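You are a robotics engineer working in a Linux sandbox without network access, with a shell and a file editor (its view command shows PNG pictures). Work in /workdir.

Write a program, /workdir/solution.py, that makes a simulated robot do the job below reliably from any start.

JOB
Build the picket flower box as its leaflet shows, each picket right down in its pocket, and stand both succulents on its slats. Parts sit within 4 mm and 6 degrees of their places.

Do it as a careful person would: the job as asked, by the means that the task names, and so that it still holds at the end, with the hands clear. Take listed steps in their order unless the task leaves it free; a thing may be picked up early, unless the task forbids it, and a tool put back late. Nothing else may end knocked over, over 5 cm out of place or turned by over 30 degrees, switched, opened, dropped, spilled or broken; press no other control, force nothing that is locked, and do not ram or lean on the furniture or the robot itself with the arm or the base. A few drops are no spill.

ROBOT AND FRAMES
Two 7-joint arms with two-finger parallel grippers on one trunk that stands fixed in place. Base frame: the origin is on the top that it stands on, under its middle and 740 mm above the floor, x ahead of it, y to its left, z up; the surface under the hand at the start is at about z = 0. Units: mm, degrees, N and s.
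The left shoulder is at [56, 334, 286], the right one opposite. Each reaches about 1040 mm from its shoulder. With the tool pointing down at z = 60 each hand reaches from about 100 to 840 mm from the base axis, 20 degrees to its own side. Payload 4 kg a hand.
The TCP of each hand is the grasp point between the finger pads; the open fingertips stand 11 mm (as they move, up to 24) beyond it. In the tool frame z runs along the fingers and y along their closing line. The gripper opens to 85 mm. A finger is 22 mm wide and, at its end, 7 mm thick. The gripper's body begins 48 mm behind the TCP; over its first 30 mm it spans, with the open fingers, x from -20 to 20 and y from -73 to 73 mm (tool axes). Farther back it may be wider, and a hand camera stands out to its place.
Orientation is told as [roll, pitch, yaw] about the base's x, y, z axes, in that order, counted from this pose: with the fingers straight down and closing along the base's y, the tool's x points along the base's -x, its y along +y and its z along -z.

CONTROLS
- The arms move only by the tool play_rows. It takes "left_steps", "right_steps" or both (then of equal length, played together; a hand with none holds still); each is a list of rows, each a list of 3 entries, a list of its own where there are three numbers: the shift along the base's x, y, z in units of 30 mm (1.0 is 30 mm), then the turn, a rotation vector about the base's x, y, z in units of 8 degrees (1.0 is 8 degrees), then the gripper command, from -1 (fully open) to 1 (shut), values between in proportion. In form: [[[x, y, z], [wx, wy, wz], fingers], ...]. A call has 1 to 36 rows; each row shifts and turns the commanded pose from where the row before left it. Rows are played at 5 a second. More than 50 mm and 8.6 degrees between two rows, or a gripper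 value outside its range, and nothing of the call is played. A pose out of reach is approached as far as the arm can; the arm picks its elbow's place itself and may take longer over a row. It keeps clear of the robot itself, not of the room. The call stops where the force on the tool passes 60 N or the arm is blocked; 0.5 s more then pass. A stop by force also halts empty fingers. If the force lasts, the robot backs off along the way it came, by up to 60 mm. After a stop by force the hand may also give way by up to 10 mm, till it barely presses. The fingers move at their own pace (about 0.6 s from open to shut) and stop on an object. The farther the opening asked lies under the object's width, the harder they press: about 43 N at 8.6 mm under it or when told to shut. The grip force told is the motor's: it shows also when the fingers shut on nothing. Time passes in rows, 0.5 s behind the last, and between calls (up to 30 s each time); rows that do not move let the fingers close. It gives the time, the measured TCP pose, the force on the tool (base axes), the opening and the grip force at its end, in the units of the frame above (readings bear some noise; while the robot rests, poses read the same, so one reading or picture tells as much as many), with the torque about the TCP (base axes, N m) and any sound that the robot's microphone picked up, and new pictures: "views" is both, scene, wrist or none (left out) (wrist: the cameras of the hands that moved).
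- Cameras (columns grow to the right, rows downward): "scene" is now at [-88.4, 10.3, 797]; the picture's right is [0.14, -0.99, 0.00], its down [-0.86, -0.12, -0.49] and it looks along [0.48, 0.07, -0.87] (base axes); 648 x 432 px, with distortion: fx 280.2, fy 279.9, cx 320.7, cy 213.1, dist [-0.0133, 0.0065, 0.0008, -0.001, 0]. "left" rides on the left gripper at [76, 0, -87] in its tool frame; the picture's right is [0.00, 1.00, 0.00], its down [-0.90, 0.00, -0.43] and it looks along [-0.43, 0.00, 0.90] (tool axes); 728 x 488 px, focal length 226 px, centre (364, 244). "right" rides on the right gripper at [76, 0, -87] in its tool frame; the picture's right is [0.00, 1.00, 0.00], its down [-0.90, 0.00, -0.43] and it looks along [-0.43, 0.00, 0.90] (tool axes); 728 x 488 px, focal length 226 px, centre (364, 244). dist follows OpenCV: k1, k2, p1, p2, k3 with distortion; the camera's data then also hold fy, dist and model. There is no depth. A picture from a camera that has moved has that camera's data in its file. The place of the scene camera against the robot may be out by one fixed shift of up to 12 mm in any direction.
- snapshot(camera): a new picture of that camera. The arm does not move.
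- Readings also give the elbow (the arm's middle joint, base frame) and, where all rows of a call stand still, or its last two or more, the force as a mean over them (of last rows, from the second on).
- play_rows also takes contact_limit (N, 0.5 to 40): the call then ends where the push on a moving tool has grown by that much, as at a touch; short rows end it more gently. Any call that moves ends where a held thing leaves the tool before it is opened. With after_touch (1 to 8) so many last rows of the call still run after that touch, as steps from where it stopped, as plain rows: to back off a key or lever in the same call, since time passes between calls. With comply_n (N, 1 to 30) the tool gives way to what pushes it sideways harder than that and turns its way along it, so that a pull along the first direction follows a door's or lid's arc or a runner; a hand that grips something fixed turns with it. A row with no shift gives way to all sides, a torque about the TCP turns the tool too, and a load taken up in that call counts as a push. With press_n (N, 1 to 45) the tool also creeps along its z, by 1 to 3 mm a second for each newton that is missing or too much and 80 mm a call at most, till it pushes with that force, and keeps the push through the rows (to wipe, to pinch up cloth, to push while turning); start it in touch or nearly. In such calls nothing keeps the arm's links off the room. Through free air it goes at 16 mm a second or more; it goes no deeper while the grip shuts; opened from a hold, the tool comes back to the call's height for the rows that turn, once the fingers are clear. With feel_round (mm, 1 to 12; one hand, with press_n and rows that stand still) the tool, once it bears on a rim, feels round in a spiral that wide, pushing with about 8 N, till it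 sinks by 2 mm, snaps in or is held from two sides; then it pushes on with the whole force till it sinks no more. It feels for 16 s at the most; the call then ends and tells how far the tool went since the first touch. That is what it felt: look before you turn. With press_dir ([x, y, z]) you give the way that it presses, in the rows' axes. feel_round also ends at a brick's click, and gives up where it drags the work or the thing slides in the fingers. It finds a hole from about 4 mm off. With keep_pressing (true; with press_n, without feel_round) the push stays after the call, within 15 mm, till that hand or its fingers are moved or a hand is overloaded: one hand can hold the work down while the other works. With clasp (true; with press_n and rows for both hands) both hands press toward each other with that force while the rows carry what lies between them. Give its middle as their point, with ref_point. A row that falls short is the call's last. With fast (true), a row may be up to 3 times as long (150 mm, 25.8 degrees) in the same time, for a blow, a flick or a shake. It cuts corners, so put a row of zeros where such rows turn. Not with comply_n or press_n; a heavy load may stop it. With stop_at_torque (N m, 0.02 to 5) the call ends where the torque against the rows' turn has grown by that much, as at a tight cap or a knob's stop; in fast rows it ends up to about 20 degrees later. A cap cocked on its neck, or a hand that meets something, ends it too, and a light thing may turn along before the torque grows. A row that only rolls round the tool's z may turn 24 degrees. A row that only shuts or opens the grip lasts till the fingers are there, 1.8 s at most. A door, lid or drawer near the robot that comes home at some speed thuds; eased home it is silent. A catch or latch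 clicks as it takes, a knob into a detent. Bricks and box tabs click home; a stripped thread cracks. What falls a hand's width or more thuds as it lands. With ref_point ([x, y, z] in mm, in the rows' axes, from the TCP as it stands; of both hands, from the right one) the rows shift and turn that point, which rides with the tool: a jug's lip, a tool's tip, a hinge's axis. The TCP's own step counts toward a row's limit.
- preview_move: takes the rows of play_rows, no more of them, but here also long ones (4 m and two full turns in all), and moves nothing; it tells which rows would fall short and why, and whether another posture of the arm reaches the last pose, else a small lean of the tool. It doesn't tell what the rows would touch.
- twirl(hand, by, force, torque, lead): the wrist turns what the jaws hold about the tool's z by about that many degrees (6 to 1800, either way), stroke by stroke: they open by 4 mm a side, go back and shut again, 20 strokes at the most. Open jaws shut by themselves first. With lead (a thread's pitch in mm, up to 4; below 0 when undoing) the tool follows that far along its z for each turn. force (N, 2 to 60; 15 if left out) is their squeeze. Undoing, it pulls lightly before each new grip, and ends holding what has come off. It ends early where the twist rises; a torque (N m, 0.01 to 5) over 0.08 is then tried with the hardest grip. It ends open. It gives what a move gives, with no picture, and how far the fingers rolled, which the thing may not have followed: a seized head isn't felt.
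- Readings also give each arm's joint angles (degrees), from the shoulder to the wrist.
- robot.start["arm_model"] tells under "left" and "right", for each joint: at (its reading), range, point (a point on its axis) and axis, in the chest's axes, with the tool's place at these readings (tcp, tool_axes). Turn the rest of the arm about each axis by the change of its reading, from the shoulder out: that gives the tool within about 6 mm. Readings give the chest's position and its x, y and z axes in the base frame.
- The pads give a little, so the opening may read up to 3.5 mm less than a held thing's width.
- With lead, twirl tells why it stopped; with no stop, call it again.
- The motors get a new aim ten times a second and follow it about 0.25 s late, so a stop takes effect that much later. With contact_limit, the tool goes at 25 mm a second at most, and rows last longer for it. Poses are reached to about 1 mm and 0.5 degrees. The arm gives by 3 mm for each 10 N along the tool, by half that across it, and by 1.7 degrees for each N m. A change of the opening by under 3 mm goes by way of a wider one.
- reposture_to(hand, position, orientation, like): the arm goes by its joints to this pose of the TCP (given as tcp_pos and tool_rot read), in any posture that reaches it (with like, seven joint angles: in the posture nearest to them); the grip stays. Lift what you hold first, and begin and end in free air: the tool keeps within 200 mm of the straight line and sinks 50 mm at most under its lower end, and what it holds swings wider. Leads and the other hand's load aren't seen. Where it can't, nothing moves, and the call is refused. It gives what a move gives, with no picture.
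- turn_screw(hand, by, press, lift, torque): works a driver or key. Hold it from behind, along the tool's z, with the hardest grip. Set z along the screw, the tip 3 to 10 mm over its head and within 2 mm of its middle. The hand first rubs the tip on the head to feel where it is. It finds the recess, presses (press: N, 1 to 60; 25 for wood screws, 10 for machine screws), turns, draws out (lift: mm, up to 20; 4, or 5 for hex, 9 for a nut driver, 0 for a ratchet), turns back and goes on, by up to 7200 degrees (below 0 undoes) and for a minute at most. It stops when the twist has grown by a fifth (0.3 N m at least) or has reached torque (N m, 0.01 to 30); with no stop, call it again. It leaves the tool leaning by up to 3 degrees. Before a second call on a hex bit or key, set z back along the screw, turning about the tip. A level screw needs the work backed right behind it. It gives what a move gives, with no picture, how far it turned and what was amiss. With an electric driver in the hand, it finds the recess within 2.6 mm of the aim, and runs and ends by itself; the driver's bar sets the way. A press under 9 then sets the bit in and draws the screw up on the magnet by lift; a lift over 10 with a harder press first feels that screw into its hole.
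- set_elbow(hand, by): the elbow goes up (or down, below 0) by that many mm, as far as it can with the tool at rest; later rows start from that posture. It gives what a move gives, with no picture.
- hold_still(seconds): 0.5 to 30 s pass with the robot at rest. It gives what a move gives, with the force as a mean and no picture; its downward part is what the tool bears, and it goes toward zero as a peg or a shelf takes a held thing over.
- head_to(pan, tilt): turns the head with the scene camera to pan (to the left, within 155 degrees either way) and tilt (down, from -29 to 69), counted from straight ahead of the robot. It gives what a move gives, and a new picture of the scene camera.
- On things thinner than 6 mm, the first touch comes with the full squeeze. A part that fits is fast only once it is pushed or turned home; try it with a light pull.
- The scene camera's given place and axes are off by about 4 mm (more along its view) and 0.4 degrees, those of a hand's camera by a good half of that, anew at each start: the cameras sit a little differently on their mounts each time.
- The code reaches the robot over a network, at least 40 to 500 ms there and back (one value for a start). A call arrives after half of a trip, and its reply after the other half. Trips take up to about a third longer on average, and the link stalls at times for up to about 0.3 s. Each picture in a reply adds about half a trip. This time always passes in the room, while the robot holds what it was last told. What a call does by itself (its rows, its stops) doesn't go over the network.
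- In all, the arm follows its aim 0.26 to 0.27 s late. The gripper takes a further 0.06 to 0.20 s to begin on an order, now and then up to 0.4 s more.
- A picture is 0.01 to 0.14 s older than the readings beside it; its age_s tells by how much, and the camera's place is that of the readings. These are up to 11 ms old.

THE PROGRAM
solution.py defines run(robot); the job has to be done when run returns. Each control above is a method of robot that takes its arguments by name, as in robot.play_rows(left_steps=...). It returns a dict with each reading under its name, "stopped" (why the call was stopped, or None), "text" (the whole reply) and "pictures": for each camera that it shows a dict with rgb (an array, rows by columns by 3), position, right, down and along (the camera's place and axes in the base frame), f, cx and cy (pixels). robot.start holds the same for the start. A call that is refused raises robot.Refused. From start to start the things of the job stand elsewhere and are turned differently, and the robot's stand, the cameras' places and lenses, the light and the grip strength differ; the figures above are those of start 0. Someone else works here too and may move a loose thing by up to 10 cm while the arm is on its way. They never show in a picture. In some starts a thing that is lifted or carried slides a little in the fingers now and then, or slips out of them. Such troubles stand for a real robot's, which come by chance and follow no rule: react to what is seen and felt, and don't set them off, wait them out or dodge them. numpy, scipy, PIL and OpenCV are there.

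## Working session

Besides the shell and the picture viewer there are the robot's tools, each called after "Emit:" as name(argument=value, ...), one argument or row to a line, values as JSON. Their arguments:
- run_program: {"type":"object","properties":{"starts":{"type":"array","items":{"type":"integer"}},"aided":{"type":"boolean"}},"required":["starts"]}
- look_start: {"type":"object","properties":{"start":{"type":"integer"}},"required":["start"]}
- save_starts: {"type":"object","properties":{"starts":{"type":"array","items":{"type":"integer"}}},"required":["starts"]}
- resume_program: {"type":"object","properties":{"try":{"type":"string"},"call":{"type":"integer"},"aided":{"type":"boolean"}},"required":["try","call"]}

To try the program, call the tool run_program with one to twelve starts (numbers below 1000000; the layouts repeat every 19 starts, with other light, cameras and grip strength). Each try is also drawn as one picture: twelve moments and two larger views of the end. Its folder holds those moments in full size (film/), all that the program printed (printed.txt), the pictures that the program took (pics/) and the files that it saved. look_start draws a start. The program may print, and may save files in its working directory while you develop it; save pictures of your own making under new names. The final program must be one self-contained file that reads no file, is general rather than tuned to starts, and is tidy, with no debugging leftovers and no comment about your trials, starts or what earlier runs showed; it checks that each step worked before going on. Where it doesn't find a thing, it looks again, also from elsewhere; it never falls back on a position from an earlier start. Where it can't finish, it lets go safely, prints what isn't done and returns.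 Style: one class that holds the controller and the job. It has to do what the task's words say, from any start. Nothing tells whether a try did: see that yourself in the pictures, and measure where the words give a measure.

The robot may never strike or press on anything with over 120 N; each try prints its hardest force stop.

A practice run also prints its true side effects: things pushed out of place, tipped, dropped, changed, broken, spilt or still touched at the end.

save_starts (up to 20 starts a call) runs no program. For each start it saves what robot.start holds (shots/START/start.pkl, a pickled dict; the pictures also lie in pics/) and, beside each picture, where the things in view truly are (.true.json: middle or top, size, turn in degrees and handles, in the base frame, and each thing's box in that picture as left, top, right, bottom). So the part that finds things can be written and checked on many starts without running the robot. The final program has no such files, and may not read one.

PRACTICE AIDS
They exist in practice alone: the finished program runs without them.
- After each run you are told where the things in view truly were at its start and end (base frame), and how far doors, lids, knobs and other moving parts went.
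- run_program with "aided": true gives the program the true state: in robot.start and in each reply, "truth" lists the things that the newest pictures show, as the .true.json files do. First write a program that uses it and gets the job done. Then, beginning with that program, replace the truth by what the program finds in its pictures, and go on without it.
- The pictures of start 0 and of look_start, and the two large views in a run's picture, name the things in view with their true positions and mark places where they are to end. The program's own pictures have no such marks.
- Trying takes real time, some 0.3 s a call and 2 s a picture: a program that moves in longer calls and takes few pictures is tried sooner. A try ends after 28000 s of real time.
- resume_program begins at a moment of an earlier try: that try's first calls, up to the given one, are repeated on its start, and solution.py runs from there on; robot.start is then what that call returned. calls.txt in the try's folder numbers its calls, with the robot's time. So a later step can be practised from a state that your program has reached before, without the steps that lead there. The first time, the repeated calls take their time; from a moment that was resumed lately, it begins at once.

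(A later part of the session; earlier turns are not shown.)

```bash
cd /workdir && cat src/c_vision.py
```

```text
# ---------------------------------------------------------------- pictures

EDGE_CONTRAST = 0.012
# Log ratios of red and of blue to green, against the frame's wood; their tolerance; the least brightness.
COLOURS = {"green": (-0.48, -0.10, 0.15, -1.5), "pine": (-0.02, 0.0, 0.065, -0.7),
           "slat": (-0.06, 0.055, 0.06, -0.6), "white": (-0.13, 0.17, 0.06, -0.15),
           "clay": (0.31, 0.0, 0.15, -1.5)}


def make_view(picture, screens=()):
    """A picture with its camera; screens are solids of the robot that stand in its way."""
    pose = shift(*picture["position"])
    pose[:3, :3] = Rotation.from_matrix(
        np.array([picture["right"], picture["down"], picture["along"]], float).T).as_matrix()
    return {"given": pose, "pose": pose, "screens": list(screens),
            "focal": np.array([picture["f"], picture.get("fy", picture["f"])], float),
            "centre": np.array([picture["cx"], picture["cy"]], float),
            "radial": np.array(picture.get("dist", (0, 0))[:2], float),
            "image": np.sqrt(np.asarray(picture["rgb"], np.float32) / 255)}


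def project(view, points):
    """Pixels of points, and their depths; the depth is infinite where they miss the picture."""
    local = moved(inv(view["pose"]), points)
    depth = local[..., 2]
    flat = local[..., :2] / np.maximum(depth, 1.0)[..., None]
    squared = np.minimum((flat ** 2).sum(-1, keepdims=True), 4.0)
    pixels = flat * (1 + squared * (view["radial"][0] + squared * view["radial"][1])) * view["focal"] \
        + view["centre"]
    height, width = view["image"].shape[:2]
    inside = (depth > 20) & ((pixels > 4) & (pixels < (width - 5, height - 5))).all(-1)
    return pixels, np.where(inside, depth, np.inf)


def showing(edges, eyes):
    """Which edge points form a visible crease or the outline, for eyes in the thing's frame."""
    a, b = (eyes @ edges[:, k:k + 3].T + edges[:, k + 3] for k in (6, 10))
    steep = 0.06 * np.linalg.norm(eyes, axis=-1, keepdims=True)
    sharp = (edges[:, 6:9] * edges[:, 10:13]).sum(1) < 0.8
    return ((a > 0) != (b > 0)) | ((a > steep) & (b > steep) & sharp)


def visible_edges(view, thing, pose, others):
    """Indices of the thing's edge points that the camera can see."""
    eye = moved(inv(pose), view["pose"][:3, 3])
    index = np.flatnonzero(showing(thing["edges"], eye))
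    index = index[first_hit(eye, thing["edges"][index, :3] - eye, thing["bodies"], -0.4) > 1]
    points, eye = moved(pose, thing["edges"][index, :3]), view["pose"][:3, 3]
    return index[np.isfinite(project(view, points)[1]) & (first_hit(eye, points - eye, others, -0.3) > 1)
                 & (first_hit(eye, points - eye, view["screens"], 1.0) > 1)]


def match_edges(view, points, tangents, reach):
    """Pixel offsets, along the normals, from model edges to the picture's nearest clear edges."""
    pixels = project(view, points)[0]
    ahead = project(view, points + tangents)[0] - pixels
    ahead /= np.linalg.norm(ahead, axis=1, keepdims=True) + 1e-9
    normals = ahead[:, ::-1] * (-1, 1)
    steps = np.arange(-reach - 1.5, reach + 1.51, 0.25)
    profile = 0
    for sideways in (-1.2, 0.0, 1.2):
        grid = (pixels[:, None] + steps[:, None] * normals[:, None] + sideways * ahead[:, None]).astype(np.float32)
        profile = profile + cv2.remap(view["image"], grid, None, cv2.INTER_CUBIC, borderMode=cv2.BORDER_REPLICATE)
    slope = np.linalg.norm(gaussian_filter1d(profile, 2.4, axis=1, order=1), axis=2) * 4 / 3
    peak = (slope >= np.roll(slope, 1, 1)) & (slope > np.roll(slope, -1, 1)) & (np.abs(steps) <= reach)
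    merit = np.where(peak & (slope > EDGE_CONTRAST), slope * np.exp(-0.5 * (steps / (0.6 * reach)) ** 2), 0)
    best, rows = merit.argmax(1).clip(1, len(steps) - 2), np.arange(len(points))
    a, b, c = (slope[rows, best + k] for k in (-1, 0, 1))
    offsets = steps[best] + 0.125 * (a - c) / np.minimum(a - 2 * b + c, -1e-9)
    return np.where(merit.max(1) > 0, offsets, np.nan), normals


def fit(thing, pose, views, others, spread, axes=np.eye(4), reaches=(5, 3, 2, 1.5, 1.5), camera_spread=None):
    """Moves the thing's model onto the pictures' edges.

    spread holds the likely errors of the pose: three shifts and three turns, in the given axes.
    With camera_spread the mount of the camera that took all the views is corrected as well.
    Returns the pose, the share of visible edge points that match, and how many full views they make.
    """
    scale = np.r_[spread, np.zeros(6) if camera_spread is None else camera_spread]
    total, support, seen = np.zeros(12), 0.0, 0.0
    for reach in reaches:
        slopes, errors, count = [], [], 0
        for view in views:
            edges = thing["edges"][visible_edges(view, thing, pose, others)]
            count += len(edges)
            if len(edges) < 3:
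                continue
            points = moved(pose, edges[:, :3])
            offsets, normals = match_edges(view, points, edges[:, 3:6] @ pose[:3, :3].T, reach)
            good = np.isfinite(offsets)
            points, normals = points[good], normals[good] * view["focal"]
            local = moved(inv(view["pose"]), points)
            pull = np.c_[normals, -(normals * local[:, :2]).sum(1) / local[:, 2]] / local[:, 2:]
            world = pull @ view["pose"][:3, :3].T
            slopes.append(np.c_[world @ axes[:3, :3], np.radians(np.cross(points - pose[:3, 3], world)) @ axes[:3, :3],
                                -pull, np.radians(np.cross(pull, local))] * scale)
            errors.append(offsets[good])
        if not errors:
            return pose, 0.0, 0.0
        slopes, errors, step = np.vstack(slopes), np.concatenate(errors), np.zeros(12)
        for _ in range(5):
            weights = 1 / (1 + ((errors - slopes @ step) / (0.3 * reach)) ** 2)
            weighted = slopes.T * weights * 0.5
            step = np.linalg.solve(weighted @ slopes + np.eye(12), weighted @ errors - total)
        total += step
        change = step * scale
        pose = placed(nudge(np.r_[0, 0, 0, axes[:3, :3] @ change[3:6]]) @ pose, pose[:3, 3] + axes[:3, :3] @ change[:3])
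        for view in views:
            view["pose"] = view["pose"] @ nudge(change[6:])
        support = (np.abs(errors - slopes @ step) < 1.0).sum() / count
        seen = count / max(showing(thing["edges"], moved(inv(pose), v["pose"][:3, 3])).sum() for v in views)
    return pose, float(support), float(seen)


def skin_colours(view, thing, pose, others):
    """Log colours of the thing's faces where the camera can see them."""
    eye = view["pose"][:3, 3]
    local = moved(inv(pose), eye)
    skin = thing["skin"][thing["skin"][:, 3:6] @ local + thing["skin"][:, 6] > 0.15 * np.linalg.norm(local)]
    points = moved(pose, skin[:, :3])
    pixels, depth = project(view, points)
    u, v = np.round(pixels[np.isfinite(depth) & (first_hit(eye, points - eye, [*others, *view["screens"]], 1.0) > 1)]
                    ).astype(int).T
    return log_colours(view)[v, u]


def log_colours(view):
    if "logs" not in view:
        logs = 2 * np.log(cv2.GaussianBlur(view["image"], (0, 0), 0.8) + 0.01)
        view["logs"] = np.dstack([logs[..., 0] - logs[..., 1], logs[..., 2] - logs[..., 1], logs[..., 1]])
    return view["logs"]


def likeness(view, logs, colour):
    """How well log colours agree with a named colour, from 0 to 1."""
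    red, blue, tolerance, floor = COLOURS[colour]
    logs = logs - view["wood"]
    off = ((logs[..., 0] - red) ** 2 + (logs[..., 1] - blue) ** 2) / tolerance ** 2
    return np.clip(1.5 - 0.6 * off, 0, 1) * np.clip(1 + 5 * (logs[..., 2] - floor), 0, 1)


def edge_runs(view):
    """For eight directions, how clearly an edge runs that way near each pixel."""
    if "runs" not in view:
        smooth = cv2.GaussianBlur(view["image"], (0, 0), 0.7)
        du, dv = (cv2.Sobel(smooth, cv2.CV_32F, k, 1 - k, scale=1 / 8) for k in (1, 0))
        slopes = [np.linalg.norm(dv * float(np.cos(a)) - du * float(np.sin(a)), axis=2) for a in np.arange(8) * np.pi / 8]
        runs = [np.clip((slopes[k] - 1.5 * slopes[k - 4]) / (2 * EDGE_CONTRAST) - 0.15, 0, 1) for k in range(8)]
        view["runs"] = np.array([cv2.GaussianBlur(run, (0, 0), 1.3) * 1.3 for run in runs]).clip(0, 1)
    return view["runs"]


def depth_map(view, bodies):
    """Depth of the nearest solid, for every fourth pixel."""
    height, width = view["image"].shape[:2]
    flat = (np.dstack(np.meshgrid(np.arange(1.5, width + 2, 4), np.arange(1.5, height + 2, 4)))
            - view["centre"]) / view["focal"]
    rays = np.dstack([flat, np.ones(flat.shape[:2])]).reshape(-1, 3) @ view["pose"][:3, :3].T
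    return first_hit(view["pose"][:3, 3], rays, [*bodies, *view["screens"]]).reshape(flat.shape[:2])


def rate(thing, poses, view, depths, tint, detail=60):
    """For many poses of a thing, how far the picture's edges and colours speak for each."""
    eyes = np.einsum("nji,nj->ni", poses[:, :3, :3], view["pose"][:3, 3] - poses[:, :3, 3])

    def sample(points):
        pixels, depth = project(view, points @ poses[:, :3, :3].transpose(0, 2, 1) + poses[:, None, :3, 3])
        u, v = np.moveaxis(np.where(np.isfinite(depth)[..., None], pixels + 0.5, 0).astype(int), -1, 0)
        return pixels, u, v, np.isfinite(depth) & (depth < depths[v // 4, u // 4] + 8)

    edges = thing["edges"][:detail * (3 if thing["colour"] == "clay" else 1)]
    facing = showing(edges, eyes)
    pixels, u, v, seen = sample(edges[:, :3])
    ahead = sample(edges[:, :3] + edges[:, 3:6])[0] - pixels
    way = np.round(np.arctan2(ahead[..., 1], ahead[..., 0]) * 8 / np.pi).astype(int) % 8
    merit = ((edge_runs(view)[way, v, u] - 0.3) * (facing & seen)).sum(1) / facing.sum(1).clip(1)
    if tint is not None:
        outward = edges[:, :3] - thing["middle"]
        outward -= edges[:, 3:6] * (outward * edges[:, 3:6]).sum(1, keepdims=True)
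        outline = (eyes @ edges[:, 6:9].T + edges[:, 9] > 0) != (eyes @ edges[:, 10:13].T + edges[:, 13] > 0)
        _, u, v, seen = sample(edges[:, :3] + 7 * outward / np.linalg.norm(outward, axis=1, keepdims=True))
        spill = tint[v, u] * (outline & seen & np.isinf(depths[v // 4, u // 4]))
        merit -= 0.5 * spill.sum(1) / outline.sum(1).clip(1) * (thing["colour"] != "white")
        skin = thing["skin"][:detail]
        facing = eyes @ skin[:, 3:6].T + skin[:, 6] > 0.15 * np.linalg.norm(eyes, axis=1, keepdims=True)
        _, u, v, seen = sample(skin[:, :3])
        merit += ((tint[v, u] - 0.6) * (facing & seen)).sum(1) / facing.sum(1).clip(1)
    return merit


def evidence(thing, views, others):
    """For each view: the view, the depths of known solids, and the likeness to the thing's colour."""
    return [(view, depth_map(view, others), thing["colour"] and likeness(view, log_colours(view), thing["colour"]))
            for view in views]


def merit_of(thing, poses, maps, detail):
    return np.concatenate([np.mean([rate(thing, batch, *layers, detail) for layers in maps], axis=0)
                           for batch in np.array_split(poses, len(poses) // 3000 + 1)])


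def tinted(points, maps, blur):
    """Which points have the wanted colour near them in most of the views that show them."""
    votes = np.zeros(len(points))
    for view, depths, tint in maps:
        pixels, depth = project(view, points)
        u, v = np.where(np.isfinite(depth)[:, None], pixels, 0).astype(int).T
        near = cv2.dilate(cv2.blur(tint, (3, 3)), np.ones((blur, blur)))[v, u] > 0.5
        votes += np.where(near, 1.0, -0.9) * (np.isfinite(depth) & (depth < depths[v // 4, u // 4] + 8))
    return votes > 0


def search(thing, seeds, maps, spread):
    """The best distinct poses near the seeds, by random steps that shrink; spread is in base axes."""
    chance = np.random.default_rng(1)

    def leaders(poses, detail, keep):
        order = np.argsort(-merit_of(thing, poses, maps, detail))
        cells = np.c_[(poses[:, :3, :3] @ thing["middle"] + poses[:, :3, 3]) // (3 * spread[0]),
                      np.round(1.5 * poses[:, :3, 2]), np.round(2 * np.abs(poses[:, :3, 0]) * (thing["colour"] != "clay"))]
        return poses[order[np.sort(np.unique(cells[order], axis=0, return_index=True)[1])[:keep]]]

    poses = leaders(seeds, 30, 150)
    for size, detail, keep in ((1.0, 60, 80), (0.6, 90, 40), (0.4, 150, 20), (0.25, 250, 12), (0.15, 250, 8)):
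        tries = np.repeat(poses, 30, axis=0)
        steps = chance.normal(size=(len(tries), 6)) * spread * size
        steps[::30] = 0
        middles = tries[:, :3, :3] @ thing["middle"] + tries[:, :3, 3]
        tries[:, :3, :3] = Rotation.from_rotvec(steps[:, 3:], degrees=True).as_matrix() @ tries[:, :3, :3]
        tries[:, :3, 3] = middles + steps[:, :3] - tries[:, :3, :3] @ thing["middle"]
        poses = leaders(tries, detail, keep)
    return poses


def locate(thing, seeds, views, spread):
    """The best poses of a large thing, by its edges alone."""
    plain = {**thing, "colour": None}
    return search(plain, seeds, evidence(plain, views, []), spread)


def grid_poses(attitudes, xs, ys, yaws):
    """Every attitude, turned by every yaw, at every point of a grid."""
    turns = np.array([spin("z", yaw) @ attitude for attitude in attitudes for yaw in yaws])
    places = np.array([(x, y, 0.0) for x in xs for y in ys])
    poses = np.tile(turns, (len(places), 1, 1))
    poses[:, :3, 3] += np.repeat(places, len(turns), axis=0)
    return poses


def picket_ends(kind, pose, view, tool):
    """Pose of a picket held by its faces, from the rows in which its foot, shoulder and point show.

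    The camera sees such a picket edge-on, along the picture's middle column; the foot should have
    a plain ground. Only sharp steps count, as the fingers cast soft shadows on the point.
    """
    length, half = PICKET_LENGTH[kind], PICKET_WIDTH / 2 * np.sign((inv(tool) @ pose)[0, 0])
    marks = moved(inv(tool) @ pose, [(half, 0, 0), (half, 0, length - PICKET_POINT), (0, 0, length)])
    shifts = np.array([(x, 0, z) for x in np.arange(-7, 7.1, 1) for z in np.arange(-8, 24, 0.4)])
    swings = np.arange(-12, 12.01, 0.12)
    turns = np.array([shift(z=6) @ spin("y", swing) @ shift(z=-6) for swing in swings])
    points = marks @ turns[:, :3, :3].transpose(0, 2, 1) + turns[:, None, :3, 3] + shifts[:, None, None]
    foot, shoulder, point = np.moveaxis(project(view, moved(tool, points))[0][..., 1], -1, 0)
    column = project(view, moved(tool, marks))[0][:, 0].mean()
    rows = np.arange(0, len(view["image"]), 0.25, dtype=np.float32)
    grid = np.dstack(np.meshgrid(column + np.arange(-2.5, 3), rows)).astype(np.float32)
    profile = cv2.remap(view["image"], grid, None, cv2.INTER_CUBIC, borderMode=cv2.BORDER_REPLICATE).mean(1)
    fine, coarse = (4 * gaussian_filter1d(profile, blur, axis=0, order=1) for blur in (3.2, 14))
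    step = np.clip(np.linalg.norm(fine, axis=1) - 1.2 * np.linalg.norm(coarse, axis=1), 0, None)
    strength = step / (step + 0.015)
    crossed = np.cumsum(np.clip(step / 0.012 - 1, 0, 1) * (step >= np.roll(step, 1)) * (step > np.roll(step, -1)))
    merit = np.interp(foot, rows, strength) + np.interp(point, rows, strength) + 0.5 * np.interp(shoulder, rows, strength) \
        - 0.5 * np.clip(np.interp(shoulder - 3, rows, crossed) - np.interp(foot + 2, rows, crossed), 0, None) \
        - 0.5 * np.clip(np.interp(point - 2, rows, crossed) - np.interp(shoulder + 3, rows, crossed), 0, None) \
        - (np.abs(shifts) @ (0.06, 0, 0.025))[:, None] - 0.06 * np.abs(swings)
    i, j = np.unravel_index(merit.argmax(), merit.shape)
    return tool @ shift(*shifts[i]) @ turns[j] @ inv(tool) @ pose
```

```bash
cd /workdir && sed -n 1,380p src/d_job.py
```

```text
# ---------------------------------------------------------------- the controller and the job

# Likely errors of a pose (x, y, z, then the turns about them), by the way in which the part rests.
LEVEL, ROUND = (4, 4, 0, 0, 0, 4), (4, 4, 0, 0, 0, 0)
SLOTTED, TUMBLED = (1.5, 1.5, 0, 1.5, 1.5, 0.7), (4, 4, 4, 4, 4, 4)
# Where a part is tried, one after the other, when it meets a rim: along it, across it, and turned.
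TRIALS = ((0, 0, 0), (0, 0, 0), (1.2, 0, 0), (-1.2, 0, 0), (0, 1.2, 0), (0, -1.2, 0), (2.4, 0, 0), (-2.4, 0, 0),
          (0, 0, 0.9), (0, 0, -0.9), (1.2, 1.2, 0), (-1.2, -1.2, 0), (1.2, -1.2, 0), (-1.2, 1.2, 0))
NAMES = {"green": "green picket", "pine": "pine picket", "white": "white picket", "slat": "slat", "pot": "succulent"}


class FlowerBox:
    """Drives the robot and does the job. Poses are kept in the coordinates of the box's frame.

    A step that fails raises RuntimeError; the job then lets go, looks again and tries anew.
    """

    def __init__(self, robot):
        self.robot = robot
        self.state = robot.start
        self.site = {}  # the frame's pose in the base frame, as each camera and its arm measure it
        self.mount = {camera: np.eye(4) for camera in (*SIDE, "scene")}
        self.wood = {}  # the frame's colour in each camera
        self.opening = dict.fromkeys(SIDE, FULL_OPENING)
        self.fixed = BENCH + MODELS["frame"]["bodies"] + SURROUNDINGS
        self.seats = leaflet_seats()
        self.parts = []
        self.hand = None  # the hand that is out of its parking place
        self.held = None  # the part in that hand
        self.in_hand = np.eye(4)

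    # ------------------------------------------------------------ what is where

    def tool(self, hand):
        pose = shift(*self.state[hand + "_tcp_pos"])
        pose[:3, :3] = Rotation.from_euler("xyz", self.state[hand + "_tool_rot"], degrees=True).as_matrix()
        return inv(self.site[hand]) @ pose @ DOWN

    def gap(self, hand):
        return self.state[hand + "_finger_gap"]

    def room(self, hand, tool):
        return joint_room(hand, self.site[hand] @ tool)

    def arm(self, hand):
        """Solids of an arm as it stands: its four links, then the gripper."""
        site, tool = self.site[hand], self.tool(hand)
        ends = moved(inv(site), arm_line(hand, site @ tool, self.state[hand + "_elbow"]))
        return [tube(a, b) for a, b in zip(ends, ends[1:])] + posed(gripper(round(self.gap(hand))), tool)

    def solids(self, but=None):
        """Everything on the table, except for the given part and the one in the hand."""
        return self.fixed + [body for part in self.parts if part is not but and part is not self.held
                             and not part["lost"] for body in solids_of(part["kind"], part["pose"])]

    def obstacles(self, hand, but=None):
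        """What a hand must keep off, and the same in stacked form for its arm; the other hand is parked."""
        other = OTHER[hand]
        site, parked = self.site[other], self.parking(other)
        ends = moved(inv(site), arm_line(other, site @ parked, posture(other, site @ parked)[1]))
        foot = moved(inv(self.site[hand]), [SHOULDER[hand] * (1, 1, 0), SHOULDER[hand]])
        bodies = self.solids(but) + [tube(a, b) for a, b in zip(ends, ends[1:])] + posed(gripper(85), parked)
        return bodies + [tube(*foot)], stacked(bodies)

    def clearance(self, hand, tool, opening, obstacles, limit=8.0):
        """Least distance of a gripper from the obstacles; negative too where its arm comes near them."""
        site = self.site[hand]
        ends = moved(inv(site), arm_line(hand, site @ tool, posture(hand, site @ tool)[1]))
        line = np.vstack([along(a, b, 35.0) for a, b in zip(ends[1:], ends[2:])] + [ends[2:]])
        if distances(line, obstacles[1]).min() < LINK_RADIUS + 20:
            return -1.0
        return gap_between(gripper_stack(round(opening)), tool, obstacles[0], limit)

    def parking(self, hand):
        pose = self.site[hand] @ shift(y=440 * SIDE[hand])
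        return inv(self.site[hand]) @ shift(340, pose[1, 3], 340) @ spin("z", 180) @ DOWN

    # ------------------------------------------------------------ moving

    def follow(self, hand, poses, **options):
        """Moves a hand through poses and lets it settle. Tells whether it ended at a touch."""
        finger = 1 - 2 * self.opening[hand] / FULL_OPENING
        path = [self.site[hand] @ pose for pose in (self.tool(hand), *poses)]
        rows = [[((b[:3, 3] - a[:3, 3]) / 30).tolist(), (turn_between(a, b) / 8).tolist(), finger]
                for a, b in zip(path, path[1:] + path[-1:] * 2)]
        rows.append(rows[-1])
        for first in range(0, len(rows), 36):
            self.state = self.robot.play_rows(**{hand + "_steps": rows[first:first + 36]}, **options)
            stopped = self.state["stopped"]
            if self.held and self.gap(hand) < self.held["width"] - 6:
                self.held.update(pose=self.tool(hand) @ self.in_hand, lost=True)
                self.held = None
                raise RuntimeError("the part slipped out of the fingers")
            if stopped and "contact_limit" in options:
                return True
            if stopped:
                raise RuntimeError("the arm was stopped: " + str(stopped))
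        if np.linalg.norm((self.site[hand] @ self.tool(hand) - path[-1])[:3, 3]) > 12:
            raise RuntimeError("the arm fell short of its aim")
        return False

    def glide(self, hand, target, step=20.0, **options):
        return self.follow(hand, paced(straight(self.tool(hand), target), step), **options)

    def lift(self, hand, height, step=20.0, **options):
        return self.glide(hand, shift(z=height) @ self.tool(hand), step, **options)

    def aim(self, hand, target, point=(0, 0, 0), tolerance=0.35):
        """Goes to a pose and corrects until a point of the tool frame stands true."""
        for _ in range(5):
            tool = self.tool(hand)
            error = moved(target, point) - moved(tool, point)
            askew = np.abs(turn_between(tool, target)).max() > 0.55
            if not askew and np.abs(error[:2]).max() < tolerance and abs(error[2]) < max(tolerance, 1):
                return
            gain = 0.6 if np.linalg.norm(error) < 1.5 else 1.0
            self.glide(hand, target if askew else shift(*gain * error) @ tool, 10.0)

    def set_fingers(self, hand, opening):
        self.opening[hand] = opening
        self.follow(hand, [self.tool(hand)])

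    def route(self, hand, start, target, opening, obstacles, load=None):
        """The lowest free way between two poses: straight up, across by an even turn of the joints, straight down.

        load is the kind of a held part with its pose in the hand. Gives the way up and the rest, or None.
        """
        site, shape = self.site[hand], gripper_stack(round(opening))["points"]
        if load:
            shape = np.vstack([shape, moved(load[1], MODELS[load[0]]["stack"]["points"])])

        def is_free(tool):
            return self.clearance(hand, tool, opening, obstacles, 15.0) > 14 and not (
                load and gap_between(MODELS[load[0]]["stack"], tool @ load[1], obstacles[0], 19.0) < 18)

        high = [start, target]
        for height in range(100, 341, 20):
            raised = [shift(z=max(0.0, height - moved(pose, shape)[:, 2].min())) @ pose for pose in (start, target)]
            high = [new if self.room(hand, new) > -4 else old for new, old in zip(raised, high)]
            first, last = (posture(hand, site @ pose)[0] for pose in high)
            across = paced(lambda share: inv(site) @ tool_at(hand, first + share * (last - first)), 30.0)
            if all(is_free(tool) for tool in high + across):
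                return paced(straight(start, high[0]), 25.0), across + paced(straight(high[1], target), 25.0)
        return None

    def travel(self, hand, target, opening=None):
        """Takes a hand to a pose, after the other one has made way."""
        if self.hand not in (None, hand):
            self.park()
        self.hand = hand
        way = self.route(hand, self.tool(hand), target, max(opening or 0, self.gap(hand)), self.obstacles(hand),
                         self.held and (self.held["kind"], self.in_hand))
        if not way:
            raise RuntimeError("no free way for the " + hand + " hand")
        self.follow(hand, way[0])
        if abs(self.state[hand + "_joint angles"][2]) > 50 and self.tool(hand)[2, 3] > 250 and not self.held:
            self.reposture(hand, self.tool(hand))
        if opening is not None:
            self.opening[hand] = opening
        self.follow(hand, way[1])

    def park(self):
        if self.hand:
            self.travel(self.hand, self.parking(self.hand), FULL_OPENING)
            if abs(self.state[self.hand + "_joint angles"][2]) > 30:
                self.reposture(self.hand, self.parking(self.hand))
            self.hand = None

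    def reposture(self, hand, target):
        """Goes to a pose in free air by the joints, so that the elbow ends up high."""
        pose = self.site[hand] @ target
        angles = Rotation.from_matrix((pose @ DOWN)[:3, :3]).as_euler("xyz", degrees=True)
        self.state = self.robot.reposture_to(hand=hand, position=pose[:3, 3].tolist(), orientation=angles.tolist(),
                                             like=posture(hand, pose)[0].tolist())

    # ------------------------------------------------------------ seeing

    def look(self, camera):
        screens = [body for hand in SIDE if hand in self.site for body in self.arm(hand)[:None if hand != camera else 1]]
        if camera in SIDE:
            screens += posed(gripper(round(self.gap(camera)))[:-3], self.tool(camera))
        view = make_view(self.robot.snapshot(camera=camera)["pictures"][camera], screens)
        view["pose"] = inv(self.site[camera]) @ view["given"] @ self.mount[camera]
        view["wood"] = self.wood.get(camera)
        return view

    def look_down(self, point, height=290.0, hand=None, yaws=range(0, 360, 30)):
        """A picture from a hand's camera held right over a point, in a list that is empty if none gets there."""
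        options = []
        for candidate, yaw in itertools.product([hand] if hand else SIDE, yaws):
            tool = shift(point[0], point[1], height) @ spin("z", yaw) @ DOWN @ shift(x=-60)
            room = self.room(candidate, tool)
            if room > 0:
                span = np.linalg.norm(moved(self.site[candidate], tool[:3, 3]) - SHOULDER[candidate])
                options.append((span / 10 - min(room, 25) - 15 * (candidate == self.hand), candidate, tool))
        for _, candidate, tool in sorted(options, key=lambda option: option[0]):
            if self.route(candidate, self.parking(candidate), tool, FULL_OPENING, self.obstacles(candidate)) \
                    and self.clearance(candidate, tool, FULL_OPENING, self.obstacles(candidate), 20.0) >= 20:
                self.travel(candidate, tool, FULL_OPENING)
                return [self.look(candidate)]
        return []

    def find_bench(self):
        """Finds the board and the frame with the head's camera, and the leaflet behind them."""
        seeds = grid_poses([np.eye(4)], np.arange(150, 500, 10), np.arange(-320, 321, 10), np.arange(-32, 33, 4))
        for pan, tilt in ((0, 60), (20, 55), (-20, 55), (0, 45)):
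            self.state = self.robot.head_to(pan=pan, tilt=tilt)
            view = make_view(self.robot.snapshot(camera="scene")["pictures"]["scene"])
            for pose in locate(MODELS["board"], seeds, [view], (5, 5, 0, 0, 0, 2))[:4]:
                pose, support, seen = fit(MODELS["frame"], pose, [view], [], (8, 8, 8, 0, 0, 2), reaches=(3, 2, 1.5, 1.5))
                wood = np.median(skin_colours(view, MODELS["frame"], pose, []), axis=0)
                board = np.median(skin_colours(view, MODELS["board"], pose, []), axis=0)
                if support > 0.7 and seen > 0.5 and (wood - board) @ (1, -1, 0) > 0.08:
                    self.site = {"scene": pose, **dict.fromkeys(SIDE, shift(z=-pose[2, 3]) @ pose)}
                    self.wood["scene"] = wood
                    return
        raise RuntimeError("the frame was not found")

    def find_leaflet(self):
        """Adds the leaflet, which stands behind the board, and the head's post to what must not be touched."""
        seeds = grid_poses([np.eye(4)], np.arange(310, 350, 5), np.arange(-300, 301, 5), np.arange(-6, 7, 2))
        pose = locate(MODELS["leaflet"], seeds, [self.look("scene")], (2, 3, 0, 0, 0, 1))[0]
        post = posed([turned([(50, 0), (50, 900)], spacing=30.0)], inv(self.site["scene"]))
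        self.fixed = self.fixed + solids_of("leaflet", shift(BOARD_X[1] + 108, pose[1, 3])) + post

    def calibrate(self, hand):
        """Measures the frame and the mount of a hand's camera, from views a quarter turn apart."""
        frame, views = MODELS["frame"], []
        seeds = grid_poses([np.eye(4)], np.arange(-36, 37, 3), np.arange(-36, 37, 3), np.arange(-4, 5, 2))
        for height, yaw in ((230, 0), (190, 90), (190, 180), (210, 135), (190, 45)):
            self.travel(hand, shift(z=height) @ spin("z", yaw * SIDE[hand]) @ DOWN @ shift(x=-15), FULL_OPENING)
            views.append(self.look(hand))
            if len(views) < 3:
                continue
            fits = []
            for pose in locate(frame, seeds, views, (1.5, 1.5, 0, 0, 0, 1)):
                copies = [dict(view) for view in views]
                fits.append((*fit(frame, pose, copies, [], (5, 5, 0, 0, 0, 2), reaches=(5, 4, 3, 2, 1.5, 1.5),
                                  camera_spread=(2, 2, 4, 0.3, 0.3, 0.3)), copies))
            pose, support, _, fitted = max(fits, key=lambda result: result[1])
            if support > 0.97 - 0.04 * len(views):
                self.mount[hand] = inv(fitted[0]["given"]) @ self.site[hand] @ fitted[0]["pose"]
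                self.site[hand] = self.site[hand] @ pose
                self.wood[hand] = np.median(np.vstack([skin_colours(view, frame, pose, []) for view in fitted]), axis=0)
                return [{**view, "pose": inv(pose) @ view["pose"], "wood": self.wood[hand]} for view in fitted]
        raise RuntimeError("the " + hand + " camera did not find the frame")

    def track_frame(self, view):
        """Corrects where the frame is taken to be; it has a little play on the board."""
        parts = [body for part in self.parts for body in solids_of(part["kind"], part["pose"])]
        pose, support, seen = fit(MODELS["frame"], np.eye(4), [view], parts, (0.5, 0.5, 0, 0, 0, 0.2), reaches=(2.5, 1.5, 1.5))
        if support > 0.7 and seen > 0.15:
            pose = straight(np.eye(4), pose)(0.6)
            self.site = {camera: site @ pose for camera, site in self.site.items()}
            view["pose"] = inv(pose) @ view["pose"]

    def track_load(self, hand, view):
        """Corrects the pose of the held part in the fingers, where it may have slid."""
        kind, tool = self.held["kind"], self.tool(hand)
        pose = tool @ self.in_hand
        if self.held["width"] == PICKET_THICKNESS:
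            if self.in_hand[2, 2] < -0.75:
                seen = picket_ends(kind, pose, view, tool)
                pose = seen if np.linalg.norm((seen - pose)[:3, 3]) > 3 else straight(pose, seen)(0.5)
            pose = fit(MODELS[kind], pose, [view], [], (0, 0.3, 0, 0, 0, 0), tool, (2, 1.5))[0]
        else:
            fits = [fit(MODELS[kind], shift(z=-slide) @ tool @ shift(x) @ self.in_hand, [view], [],
                        (1.5, 0.3, 1.5, 0, 2, 0.2), tool) for slide in (0, 4, 8, 12) for x in (0, -5, 5)]
            best, support, _ = max(fits, key=lambda f: f[1] - 0.01 * np.linalg.norm((f[0] - pose)[:3, 3]))
            pose = best if support > 0.5 else pose
        self.in_hand, self.held["pose"] = inv(tool) @ pose, pose

    def judge(self, kind, pose, spread, maps, others):
        """Fits a part to the views of the maps. Gives its pose and a mark that is 0 unless the fit convinces."""
        thing, views = MODELS[kind], [view for view, _, _ in maps]
        pose, support, seen = fit(thing, pose, views, others, spread, reaches=(4, 3, 2, 1.5))
        tints = np.concatenate([likeness(view, skin_colours(view, thing, pose, others), thing["colour"]) for view in views])
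        if support < 0.55 or seen < 0.2 or (len(tints) > 10 and tints.mean() < 0.5):
            return pose, 0.0
        merit = merit_of(thing, pose[None], maps, 400)[0]
        return pose, (merit + support) * (merit > 0)

    def spot(self, kind, views, families, but=None):
        """The likeliest new part of a kind in the views, or None; families holds seed poses with their spread."""
        thing, others, hits = MODELS[kind], self.solids(but), []
        whole, maps = stacked(others), evidence(thing, views, others)
        for seeds, spread in families:
            if len(seeds) > 1:
                seeds = seeds[tinted(middle_of(kind, seeds), maps, 41 if kind == "pot" else 5)]
                seeds = seeds[distances(middle_of(kind, seeds), whole) > 3]
                if len(seeds) and spread != SLOTTED:
                    seeds = search(thing, seeds, maps, np.multiply(spread, 1.2))
            for seed in seeds:
                pose, mark = self.judge(kind, seed, spread, maps, others)
                if mark > 0 and not overlaps(kind, pose, whole):
                    hits.append((mark - 0.15 * (spread == TUMBLED) + 0.05 * (spread == SLOTTED),
                                 {"kind": kind, "pose": pose, "seed": seed, "spread": spread, "lost": False, "seat": None}))
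        return max(hits, key=lambda hit: hit[0])[1] if hits else None

    def resting_places(self, kind, centre, radius):
        """Seed poses of a part that stands in a slot or pocket, or rests on the table, near a point."""
        xs, ys = (np.arange(max(c - radius, low + 20), min(c + radius, high - 20), 8.0)
                  for c, (low, high) in zip(centre, (TABLE_X, TABLE_Y)))
        families = []
        for attitude in resting(kind):
            upright_pot = kind == "pot" and lean(attitude) < 1
            seeds = grid_poses([attitude], xs, ys, [0] if upright_pot else range(0, 180 if kind == "slat" else 360, 12))
            middles = middle_of(kind, seeds)
            seeds[on_board(middles), 2, 3] += BOARD_TOP
            if kind == "pot":
                seeds[(np.abs(middles[:, :2]) < (55, 90)).all(1), 2, 3] += NOTCH_SEAT + SLAT_THICKNESS - BOARD_TOP
            families.append((seeds, ROUND if upright_pot else LEVEL))
        if kind != "pot":
            slots = [place for place in self.seats if place["depth"] and (place["kind"] == "slat") == (kind == "slat")]
            families.append((np.array([slot["pose"] for slot in slots + rack_seats(kind) * (kind != "slat")]), SLOTTED))
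        return families

    @staticmethod
    def tumbled_places(kind, centre, radius):
        """Seed poses of a part that lies anyhow on other things, near a point."""
        chance = np.random.default_rng(2)
        count = 150000
        seeds = np.tile(np.eye(4), (count, 1, 1))
        seeds[:, :3, :3] = Rotation.random(count, random_state=2).as_matrix()
        seeds[:, :2, 3] = centre[:2] + chance.uniform(-radius, radius, (count, 2)) - middle_of(kind, seeds)[:, :2]
        corners = np.vstack([body["corners"] for body in MODELS[kind]["bodies"]])[::4 if kind == "pot" else 1]
        seeds[:, 2, 3] = chance.uniform(0, 90, count) - (seeds[:, 2, :3] @ corners.T).min(1)
        return [(seeds, TUMBLED)]

    def survey(self):
        """Calibrates both hands and takes stock of all the parts."""
        views = []
        for hand in ("right", "left"):
            views += self.calibrate(hand)[1:2]
            views += self.look_down((40, 320 * SIDE[hand]), hand=hand, yaws=[-90 * SIDE[hand]])
        self.park()
        views.append(self.look("scene"))
        for kind in sorted((place["kind"] for place in self.seats), key=KINDS.index):
            families = [(np.array([slot["pose"] for slot in rack_seats(kind)]), SLOTTED)] if kind in PICKET_LENGTH \
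                else self.resting_places(kind, (0, 0), 700)
            self.parts += filter(None, [self.spot(kind, views, families)])

    def hunt(self, part):
        """Looks for a lost part from several sides, first where it was last, then all over the table."""
        kind, centre, views = part["kind"], middle_of(part["kind"], part["pose"]), []
        lookouts = [(centre[:2] + offset, 200) for offset in ((0, 0), (-70, 90), (70, -90), (-70, -90), (70, 90))]
        lookouts += [(np.array((x, y)), 260) for y in (-480, -240, 0, 240, 480) for x in (-150, 100)]
        for point, radius in lookouts:
            views = views[-2:] + self.look_down(point)
            if len(views) < 2:
                continue
            near = centre if radius == 200 else point
            found = self.spot(kind, views, self.resting_places(kind, near[:2], radius)
                              + self.tumbled_places(kind, near, 0.7 * radius), part)
            if found:
                part.update(found)
                return
        self.parts.remove(part)
        raise RuntimeError("a " + NAMES[kind] + " was not found")

    def confirm(self, part, views):
        """Measures a part anew. Tells whether it is still about where it was; else it counts as lost."""
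        kind, before, spread = part["kind"], part["pose"], part["spread"]
        families = [((part["seed"] if spread == SLOTTED else before)[None], spread)]
        if spread in (LEVEL, ROUND):
            families += self.resting_places(kind, middle_of(kind, before)[:2], 130)
        part.update(self.spot(kind, views, families, part) or {"lost": True})
        part["lost"] = part["lost"] or not self.is_at(part, before, 6.0, 8.0)
        return not part["lost"]

    @staticmethod
    def is_at(part, pose, distance, angle):
        kind = part["kind"]
        askew = np.degrees(np.arccos(np.clip(part["pose"][:3, 2] @ pose[:3, 2], -1, 1))) if kind == "pot" else \
            min(np.linalg.norm(turn_between(part["pose"], pose @ twin)) for twin in SYMMETRIES[kind])
        return np.linalg.norm(middle_of(kind, part["pose"]) - middle_of(kind, pose)) < distance and askew < angle

    # ------------------------------------------------------------ planning
```

```bash
cd /workdir && sed -n 380,760p src/d_job.py
```

```text
    @staticmethod
    def way_out(tool):
        """The direction nearest to straight up in which the fingers slide off what lies between them."""
        way = UP - tool[:3, 1] * tool[2, 1]
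        return way / np.linalg.norm(way)

    def stances(self, hand, kind, pose, grip):
        """Tool poses within the arm's reach that hold a part at a pose by a grip, the easiest first."""
        out = []
        for twin in SYMMETRIES[kind]:
            tool = pose @ twin @ grip["pose"]
            if tool[2, 2] > -0.1 or abs(tool[2, 1]) > 0.6:
                continue
            room = self.room(hand, tool)
            if room > 0 and min(self.room(hand, shift(z=z) @ tool) for z in (70, 150)) > -2:
                span = np.linalg.norm(moved(self.site[hand], tool[:3, 3]) - SHOULDER[hand])
                out.append((0.8 * lean(tool) + 100 * abs(tool[2, 1]) + 1.5 * max(0, 15 - room) + 0.04 * span, tool))
        return sorted(out, key=lambda stance: stance[0])

    def free_stance(self, hand, stances, width, obstacles):
        """The best of the stances that open fingers can enter and leave: its cost, tool pose and opening."""
        best = None
        for cost, tool in stances:
            if best and cost > best[0]:
                break
            for play, penalty in ((18, 0), (9, 12)):
                least = 6.0
                for out, opening in ((0, width), *((out, width + play) for out in (0, 12, 25, 40, 60, 85, 110, 140))):
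                    at = shift(*out * self.way_out(tool)) @ tool
                    least = min(least, self.clearance(hand, at, opening, obstacles, 6.0))
                    if least < 1.0:
                        break
                total = cost + penalty + 5 * (6 - least)
                if least >= 1.0 and (not best or total < best[0]):
                    best = (total, tool, width + play)
        return best

    def show_pose(self, part, place, target):
        """Where a carried part is measured before it goes down: over bare board, and above what stands near."""
        height = place["depth"] + 24
        if place["aside"].any():
            near = [body["high"][2] for body in self.solids(part) if body["high"][2] < 250
                    and (np.abs((body["low"] + body["high"])[:2] / 2 - target[:2, 3]) < 75).all()]
            height = max([height, *(top + 22 - target[2, 3] for top in near)])
        return shift(*place["aside"] + height * UP) @ target

    def transfer(self, part, start, place, memo):
        """The best way for one hand to take a part from a pose to a seat, or None."""
        kind, options, best = part["kind"], [], None

        def recall(work, hand, index, pose):
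            key = (work, hand, index, pose.tobytes())
            if key not in memo:
                grip = GRIPS[kind][index]
                if hand not in memo:
                    memo[hand] = self.obstacles(hand, part)
                memo[key] = self.stances(hand, kind, pose, grip) if work == "reach" else \
                    self.free_stance(hand, recall("reach", hand, index, pose), grip["width"], memo[hand])
            return memo[key]

        for hand, (index, grip) in itertools.product(SIDE, enumerate(GRIPS[kind])):
            take = recall("reach", hand, index, start)
            leave = take and recall("reach", hand, index, place["pose"])
            if leave:
                extra = grip["cost"] + 4 * (hand != self.hand)
                options.append((extra + take[0][0] + leave[0][0], extra, hand, index))
        for least, extra, hand, index in sorted(options):
            if best and least > best["cost"]:
                break
            take = recall("free", hand, index, start)
            leave = take and recall("free", hand, index, place["pose"])
            if not leave or (best and extra + take[0] + leave[0] >= best["cost"]):
                continue
            grip, width = inv(start) @ take[1], GRIPS[kind][index]["width"]
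            target = leave[1] @ inv(grip)
            show = self.show_pose(part, place, target) @ grip
            if self.room(hand, show) > -2 and self.route(hand, self.parking(hand), take[1], FULL_OPENING, memo[hand]) \
                    and self.route(hand, take[1], show, width, memo[hand], (kind, inv(grip))):
                best = {"cost": extra + take[0] + leave[0], "part": part, "hand": hand, "grip": grip, "width": width,
                        "opening": take[2], "release": leave[2], "place": place, "target": target}
        return best

    def free_spots(self, part, attitude, yaws, count):
        """Seats for a part on the board or the table, well clear of all else, the nearest to it first."""
        kind, standing = part["kind"], [body for body in self.solids(part) if body["high"][2] > BOARD_TOP]
        poses = grid_poses([attitude], np.arange(-170, 171, 48), np.arange(-560, 561, 40), yaws)
        poses = poses[np.argsort(np.linalg.norm(middle_of(kind, poses)[:, :2] - middle_of(kind, part["pose"])[:2]
                                                - (120, 0), axis=1), kind="stable")]
        spots, stack = [], MODELS[kind]["stack"]
        for pose in poses:
            points = moved(pose, stack["points"][::10])
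            if on_board(points, -10).all():
                pose = shift(z=BOARD_TOP) @ pose
            elif on_board(points, 25).any():
                continue
            apart = all(np.linalg.norm((pose - spot["pose"])[:3, 3]) > 60 or np.abs(pose - spot["pose"])[:3, :3].max() > 0.1
                        for spot in spots)
            if apart and gap_between(stack, pose, standing, 36.0) > 35:
                spots.append(seat(kind, pose))
            if len(spots) == count:
                break
        return spots

    def stages(self, part):
        """Seats where a part can be put down the right way up, to be taken again by another grip."""
        kind = part["kind"]
        if kind not in PICKET_LENGTH:
            return self.free_spots(part, resting(kind)[0], [0] if kind == "pot" else [0, 90], 10)
        return [slot for slot in rack_seats(kind) if gap_between(MODELS[kind]["stack"], shift(z=1) @ slot["pose"],
                                                                 self.solids(part)) > -1]

    def detour(self, part, place):
        """The first of several moves that take a part to its seat by way of other places, or None."""
        memo, stages = {}, self.stages(part)

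        def via_stage(start):
            moves = [self.transfer(part, start, stage, memo) for stage in stages]
            for move in sorted(filter(None, moves), key=lambda move: move["cost"]):
                if self.transfer(part, move["place"]["pose"], place, memo):
                    return move
            return None

        move = via_stage(part["pose"])
        if move or part["kind"] == "slat":
            return move
        spots = self.free_spots(part, resting(part["kind"])[1], range(0, 360, 45), 32)
        moves = sorted(filter(None, (self.transfer(part, part["pose"], spot, memo) for spot in spots)),
                       key=lambda move: move["cost"])
        return next((move for move in moves if via_stage(move["place"]["pose"])), None)

    # ------------------------------------------------------------ handling

    def over(self, part, tool, opening):
        """The pose on the way out from a grip at which the fingers have just left the part."""
        way = self.way_out(tool)
        top = moved(part["pose"], MODELS[part["kind"]]["stack"]["points"])[:, 2].max()
        tips = moved(tool, gripper_stack(round(opening))["points"])[:, 2].min()
        return shift(*way * min(130.0, (top + 18 - tips) / way[2])) @ tool

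    def pick(self, move):
        """Takes a part after a last look at it. Tells whether it did; the part may have been moved."""
        part, hand, opening = move["part"], move["hand"], move["opening"]
        planned = part["pose"] @ move["grip"]
        self.travel(hand, self.over(part, planned, opening), opening)
        if not self.confirm(part, [self.look(hand)]):
            return False
        tool = min((part["pose"] @ twin @ move["grip"] for twin in SYMMETRIES[part["kind"]]),
                   key=lambda tool: np.linalg.norm(turn_between(tool, planned)))
        if self.clearance(hand, tool, opening, self.obstacles(hand, part)) < 0.3:
            return False
        self.aim(hand, self.over(part, tool, opening), tolerance=1.5)
        if self.glide(hand, tool, 4.0, contact_limit=6):
            part["lost"] = True
            raise RuntimeError("the fingers met something on the way down")
        self.aim(hand, tool, tolerance=0.6)
        self.set_fingers(hand, 0.0)
        if not -4.5 < self.gap(hand) - move["width"] < 2.5:
            part["lost"] = True
            self.set_fingers(hand, opening)
            raise RuntimeError("the fingers did not close on the part")
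        error = inv(tool) @ self.tool(hand)
        self.in_hand = inv(shift(error[0, 3], 0, error[2, 3]) @ spin("y", turn_between(np.eye(4), error)[1])) \
            @ inv(tool) @ part["pose"]
        part.update(width=move["width"], seat=None)
        self.held = part
        if self.lift(hand, 48 if part["spread"] == SLOTTED else 15, 5.0, contact_limit=20):
            self.release(hand, opening)
            raise RuntimeError("the part is stuck")
        return True

    def sink(self, hand, target, height, step, limit):
        """Lowers the held part to a height over its target, or to a touch; gives the height it came to."""
        def above():
            return (self.tool(hand) @ self.in_hand - target)[2, 3]
        self.lift(hand, height - above(), step, contact_limit=limit)
        return above()

    def put(self, hand, place, target):
        """Brings the held part down into a seat, by sight and by touch. Tells whether it is right down."""
        depth, flat = place["depth"], self.held["kind"] == "slat"
        away = np.sign(place["aside"]) * (depth == POCKET_RIM - POCKET_FLOOR)  # off the pocket's high inner wall
        show = self.show_pose(self.held, place, target)
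        for attempt, (x, y, yaw) in enumerate(TRIALS if depth else TRIALS[:2]):
            self.travel(hand, show @ inv(self.in_hand))
            view = self.look(hand)
            self.track_load(hand, view)
            if attempt or not away.any():
                self.track_frame(view)
            trial = shift(*-away * (0.7 if attempt else 0.2)) @ target @ shift(x, y) @ spin("z", yaw)
            tool, point = trial @ inv(self.in_hand), self.in_hand[:3, 3]
            if self.room(hand, tool) < -4 or self.clearance(hand, tool, self.gap(hand), self.obstacles(hand)) < 0:
                return False
            if place["aside"].any():
                self.aim(hand, shift(*1.5 * away + (show - target)[2, 3] * UP) @ tool, point, 1.0)
                if self.sink(hand, target, depth + 13, 5.0, 5) > depth + 16:
                    continue
                self.aim(hand, shift(*1.7 * away + (depth + 13) * UP) @ tool, point, 0.7)
                if self.sink(hand, target, depth + 5, 3.0, 4) > depth + 8:
                    continue
            self.aim(hand, shift(z=depth + (4 if depth else 10)) @ tool, point, 0.35 if depth else 0.7)
            if depth:
                height = self.sink(hand, target, depth - 6, 1.2, 2.5 if flat else 5)
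                if height > depth - 4:
                    continue
                if height > 10:
                    self.sink(hand, target, 5, 5.0, 12)
            height = self.sink(hand, target, -9, 1.2, 4)
            if -8 < height < (2.5 if flat else 5):
                return True
        return False

    def release(self, hand, opening):
        """Lets go of the held part and draws the fingers off it."""
        part, self.held = self.held, None
        part["pose"] = self.tool(hand) @ self.in_hand
        self.set_fingers(hand, opening)
        self.glide(hand, self.over(part, self.tool(hand), opening), 10.0)

    def carry_out(self, move):
        """Picks, puts down, lets go and checks by sight where the part has come to rest."""
        part, hand, place = move["part"], move["hand"], move["place"]
        if not self.pick(move):
            return
        if not self.put(hand, place, move["target"]):
            raise RuntimeError("the part did not go into its place")
        self.release(hand, move["release"])
        part.update(pose=move["target"], seed=move["target"], spread=SLOTTED if place["depth"] else
                    ROUND if part["kind"] == "pot" and lean(move["target"]) < 1 else LEVEL)
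        if any(place is final for final in self.seats):
            part["seat"] = place
            self.inspect([part], hand)
        else:
            self.confirm(part, [self.look(hand)])

    def inspect(self, parts, hand):
        """Looks into the box. A part stays counted as placed only if a view shows it in its seat."""
        for point, yaws in (((0, 0), (180, 0)), ((0, 50), (90, 60, 120)), ((0, -50), (270, 240, 300))):
            views = self.look_down(point, 270.0, hand, yaws) if parts else []
            if views:
                self.track_frame(views[0])
                parts = [part for part in parts if not self.is_seated(part, views)]
        for part in parts:
            part.update(seat=None, lost=True)

    def is_seated(self, part, views):
        kind, pose, others = part["kind"], part["seat"]["pose"], self.solids(part)
        spread = ROUND if kind == "pot" else (1.5, 1.5, 1.5, 1.5, 1.5, 1)
        seen, mark = self.judge(kind, pose, spread, evidence(MODELS[kind], views, others), others)
        return mark > 0 and self.is_at({**part, "pose": seen}, pose, 3.2, 2.0 if kind == "slat" else 4.0)

    def drag(self, part, place):
        """Slides a part that the fingers can't get round into the open, by a fingertip on its top."""
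        kind, pose = part["kind"], part["pose"]
        stack, others = MODELS[kind]["stack"], [body for body in self.solids(part) if body["high"][2] > pose[2, 3] + 2]
        middle = middle_of(kind, pose)
        top = 300 * (1 - first_hit(middle + 300 * UP, [-300 * UP], solids_of(kind, pose))[0]) + middle[2]
        now = gap_between(stack, pose, others, 40.0)
        ways = [length * spin("z", angle)[:3, 0] for length in (25, 45) for angle in range(0, 360, 30)]
        ways = [way for way in ways if min(gap_between(stack, shift(*share * way) @ pose, others, 40.0)
                                           for share in (0.3, 0.6, 1)) >= min(now, 5.0) - 1]
        for way in sorted(ways, key=lambda way: 0.1 * np.linalg.norm(way) - gap_between(stack, shift(*way) @ pose, others, 30.0)):
            options = []
            for hand, yaw, tilt in itertools.product(SIDE, range(0, 360, 30), (0, -15, 15, -30, 30)):
                tool = shift(middle[0], middle[1], top) @ spin("z", yaw) @ DOWN @ spin("y", tilt) @ shift(z=-fingertip(0))
                if min(self.room(hand, shift(*share * way + z * UP) @ tool) for share in (0, 1) for z in (0, 120)) > 0:
                    options.append((abs(tilt) + 0.02 * np.linalg.norm(moved(self.site[hand], middle) - SHOULDER[hand]), hand, tool))
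            obstacles = {hand: self.obstacles(hand, part) for hand in SIDE}
            for _, hand, tool in sorted(options, key=lambda option: option[0]):
                if all(self.clearance(hand, shift(*share * way + z * UP) @ tool, 0, obstacles[hand]) > 3
                       for share in (0, 1) for z in (0, 30, 60, 100, 140)):
                    self.travel(hand, shift(z=30) @ tool, 0.0)
                    if self.lift(hand, -38, 2.0, contact_limit=4):
                        self.glide(hand, shift(*way) @ shift(z=-1) @ self.tool(hand), 3.0, contact_limit=20)
                    self.lift(hand, 60)
                    self.confirm(part, self.look_down(middle + way, 200.0) or [self.look(hand)])
                    return
        raise RuntimeError("the " + NAMES[kind] + " can't be reached")

    def recover(self):
        """After a failed step: puts down what the hand holds, opens it and raises it."""
        hand, part = self.hand, self.held
        if part:
            self.lift(hand, 50, 5.0, contact_limit=15)
            obstacles = self.obstacles(hand)
            for place in self.stages(part) + self.free_spots(part, resting(part["kind"])[1], range(0, 360, 45), 24):
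                for twin in SYMMETRIES[part["kind"]]:
                    tool = place["pose"] @ twin @ inv(self.in_hand)
                    stance = self.room(hand, tool) > 5 and tool[2, 2] < -0.3 \
                        and self.free_stance(hand, [(0, tool)], part["width"], obstacles)
                    if stance and self.put(hand, place, place["pose"] @ twin):
                        self.release(hand, stance[2])
                        part["lost"] = True
                        return
            raise RuntimeError("no place to put the part down")
        if hand and self.tool(hand)[2, 3] < 220:
            self.set_fingers(hand, max(self.opening[hand], min(FULL_OPENING, self.gap(hand) + 10)))
            self.lift(hand, 40, 5.0, contact_limit=15)

    # ------------------------------------------------------------ the job

    def is_filled(self, place):
        return any(part["seat"] is place for part in self.parts)

    def advance(self, place):
        """Makes one move towards filling a seat."""
        kind = place["kind"]
        for part in [part for part in self.parts if part["lost"]]:
            self.hunt(part)
            for other in self.seats:
                if other["kind"] == part["kind"] and self.is_at(part, other["pose"], 3.0, 2.0):
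                    part["seat"] = other
        if self.is_filled(place):
            return
        loose = [part for part in self.parts if part["kind"] == kind and not part["seat"]]
        if not loose:
            self.parts.append({"kind": kind, "pose": shift(y=300 if kind == "slat" else -300), "lost": True, "seat": None})
            return
        astray = [part for part in loose if part["spread"] == TUMBLED or np.abs(part["pose"][:2, 3]).max() < 130]
        moves = [self.transfer(part, part["pose"], place, {}) for part in astray or loose]
        move = min(filter(None, moves), default=None,
                   key=lambda move: move["cost"] + 0.05 * np.linalg.norm((move["part"]["pose"] - place["pose"])[:3, 3]))
        move = move or next(filter(None, (self.detour(part, place) for part in astray or loose)), None)
        if move:
            self.carry_out(move)
        else:
            self.drag((astray or loose)[0], place)

    def fill(self, place):
        for _ in range(12):
            if self.is_filled(place):
                return
            try:
                if self.held:
                    self.recover()
                self.advance(place)
            except (RuntimeError, self.robot.Refused):
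                with contextlib.suppress(RuntimeError, self.robot.Refused):
                    self.recover()
        if not self.is_filled(place):
            raise RuntimeError("a " + NAMES[place["kind"]] + " could not be put in its place")

    def prepare(self):
        """Finds the bench and brings both arms to their parking places, elbows up."""
        self.find_bench()
        for hand in SIDE:
            base = self.site[hand] @ self.tool(hand)
            self.glide(hand, shift(min(0, 440 - base[0, 3]), 0, max(0, 370 - base[2, 3])) @ self.tool(hand))
            self.reposture(hand, self.parking(hand))
        self.find_leaflet()

    def run(self):
        try:
            self.prepare()
            self.survey()
            for place in self.seats:
                self.fill(place)
            self.inspect(self.parts, self.hand)
            for place in self.seats:
                self.fill(place)
        except (RuntimeError, self.robot.Refused) as trouble:
            print("Stopped early:", trouble)
        with contextlib.suppress(RuntimeError, self.robot.Refused):
            self.park()
        for place in self.seats:
            if not self.is_filled(place):
                print("Not done: the %s at x %.0f, y %.0f of the frame" % (NAMES[place["kind"]], *place["pose"][:2, 3]))


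def run(robot):
    FlowerBox(robot).run()
```

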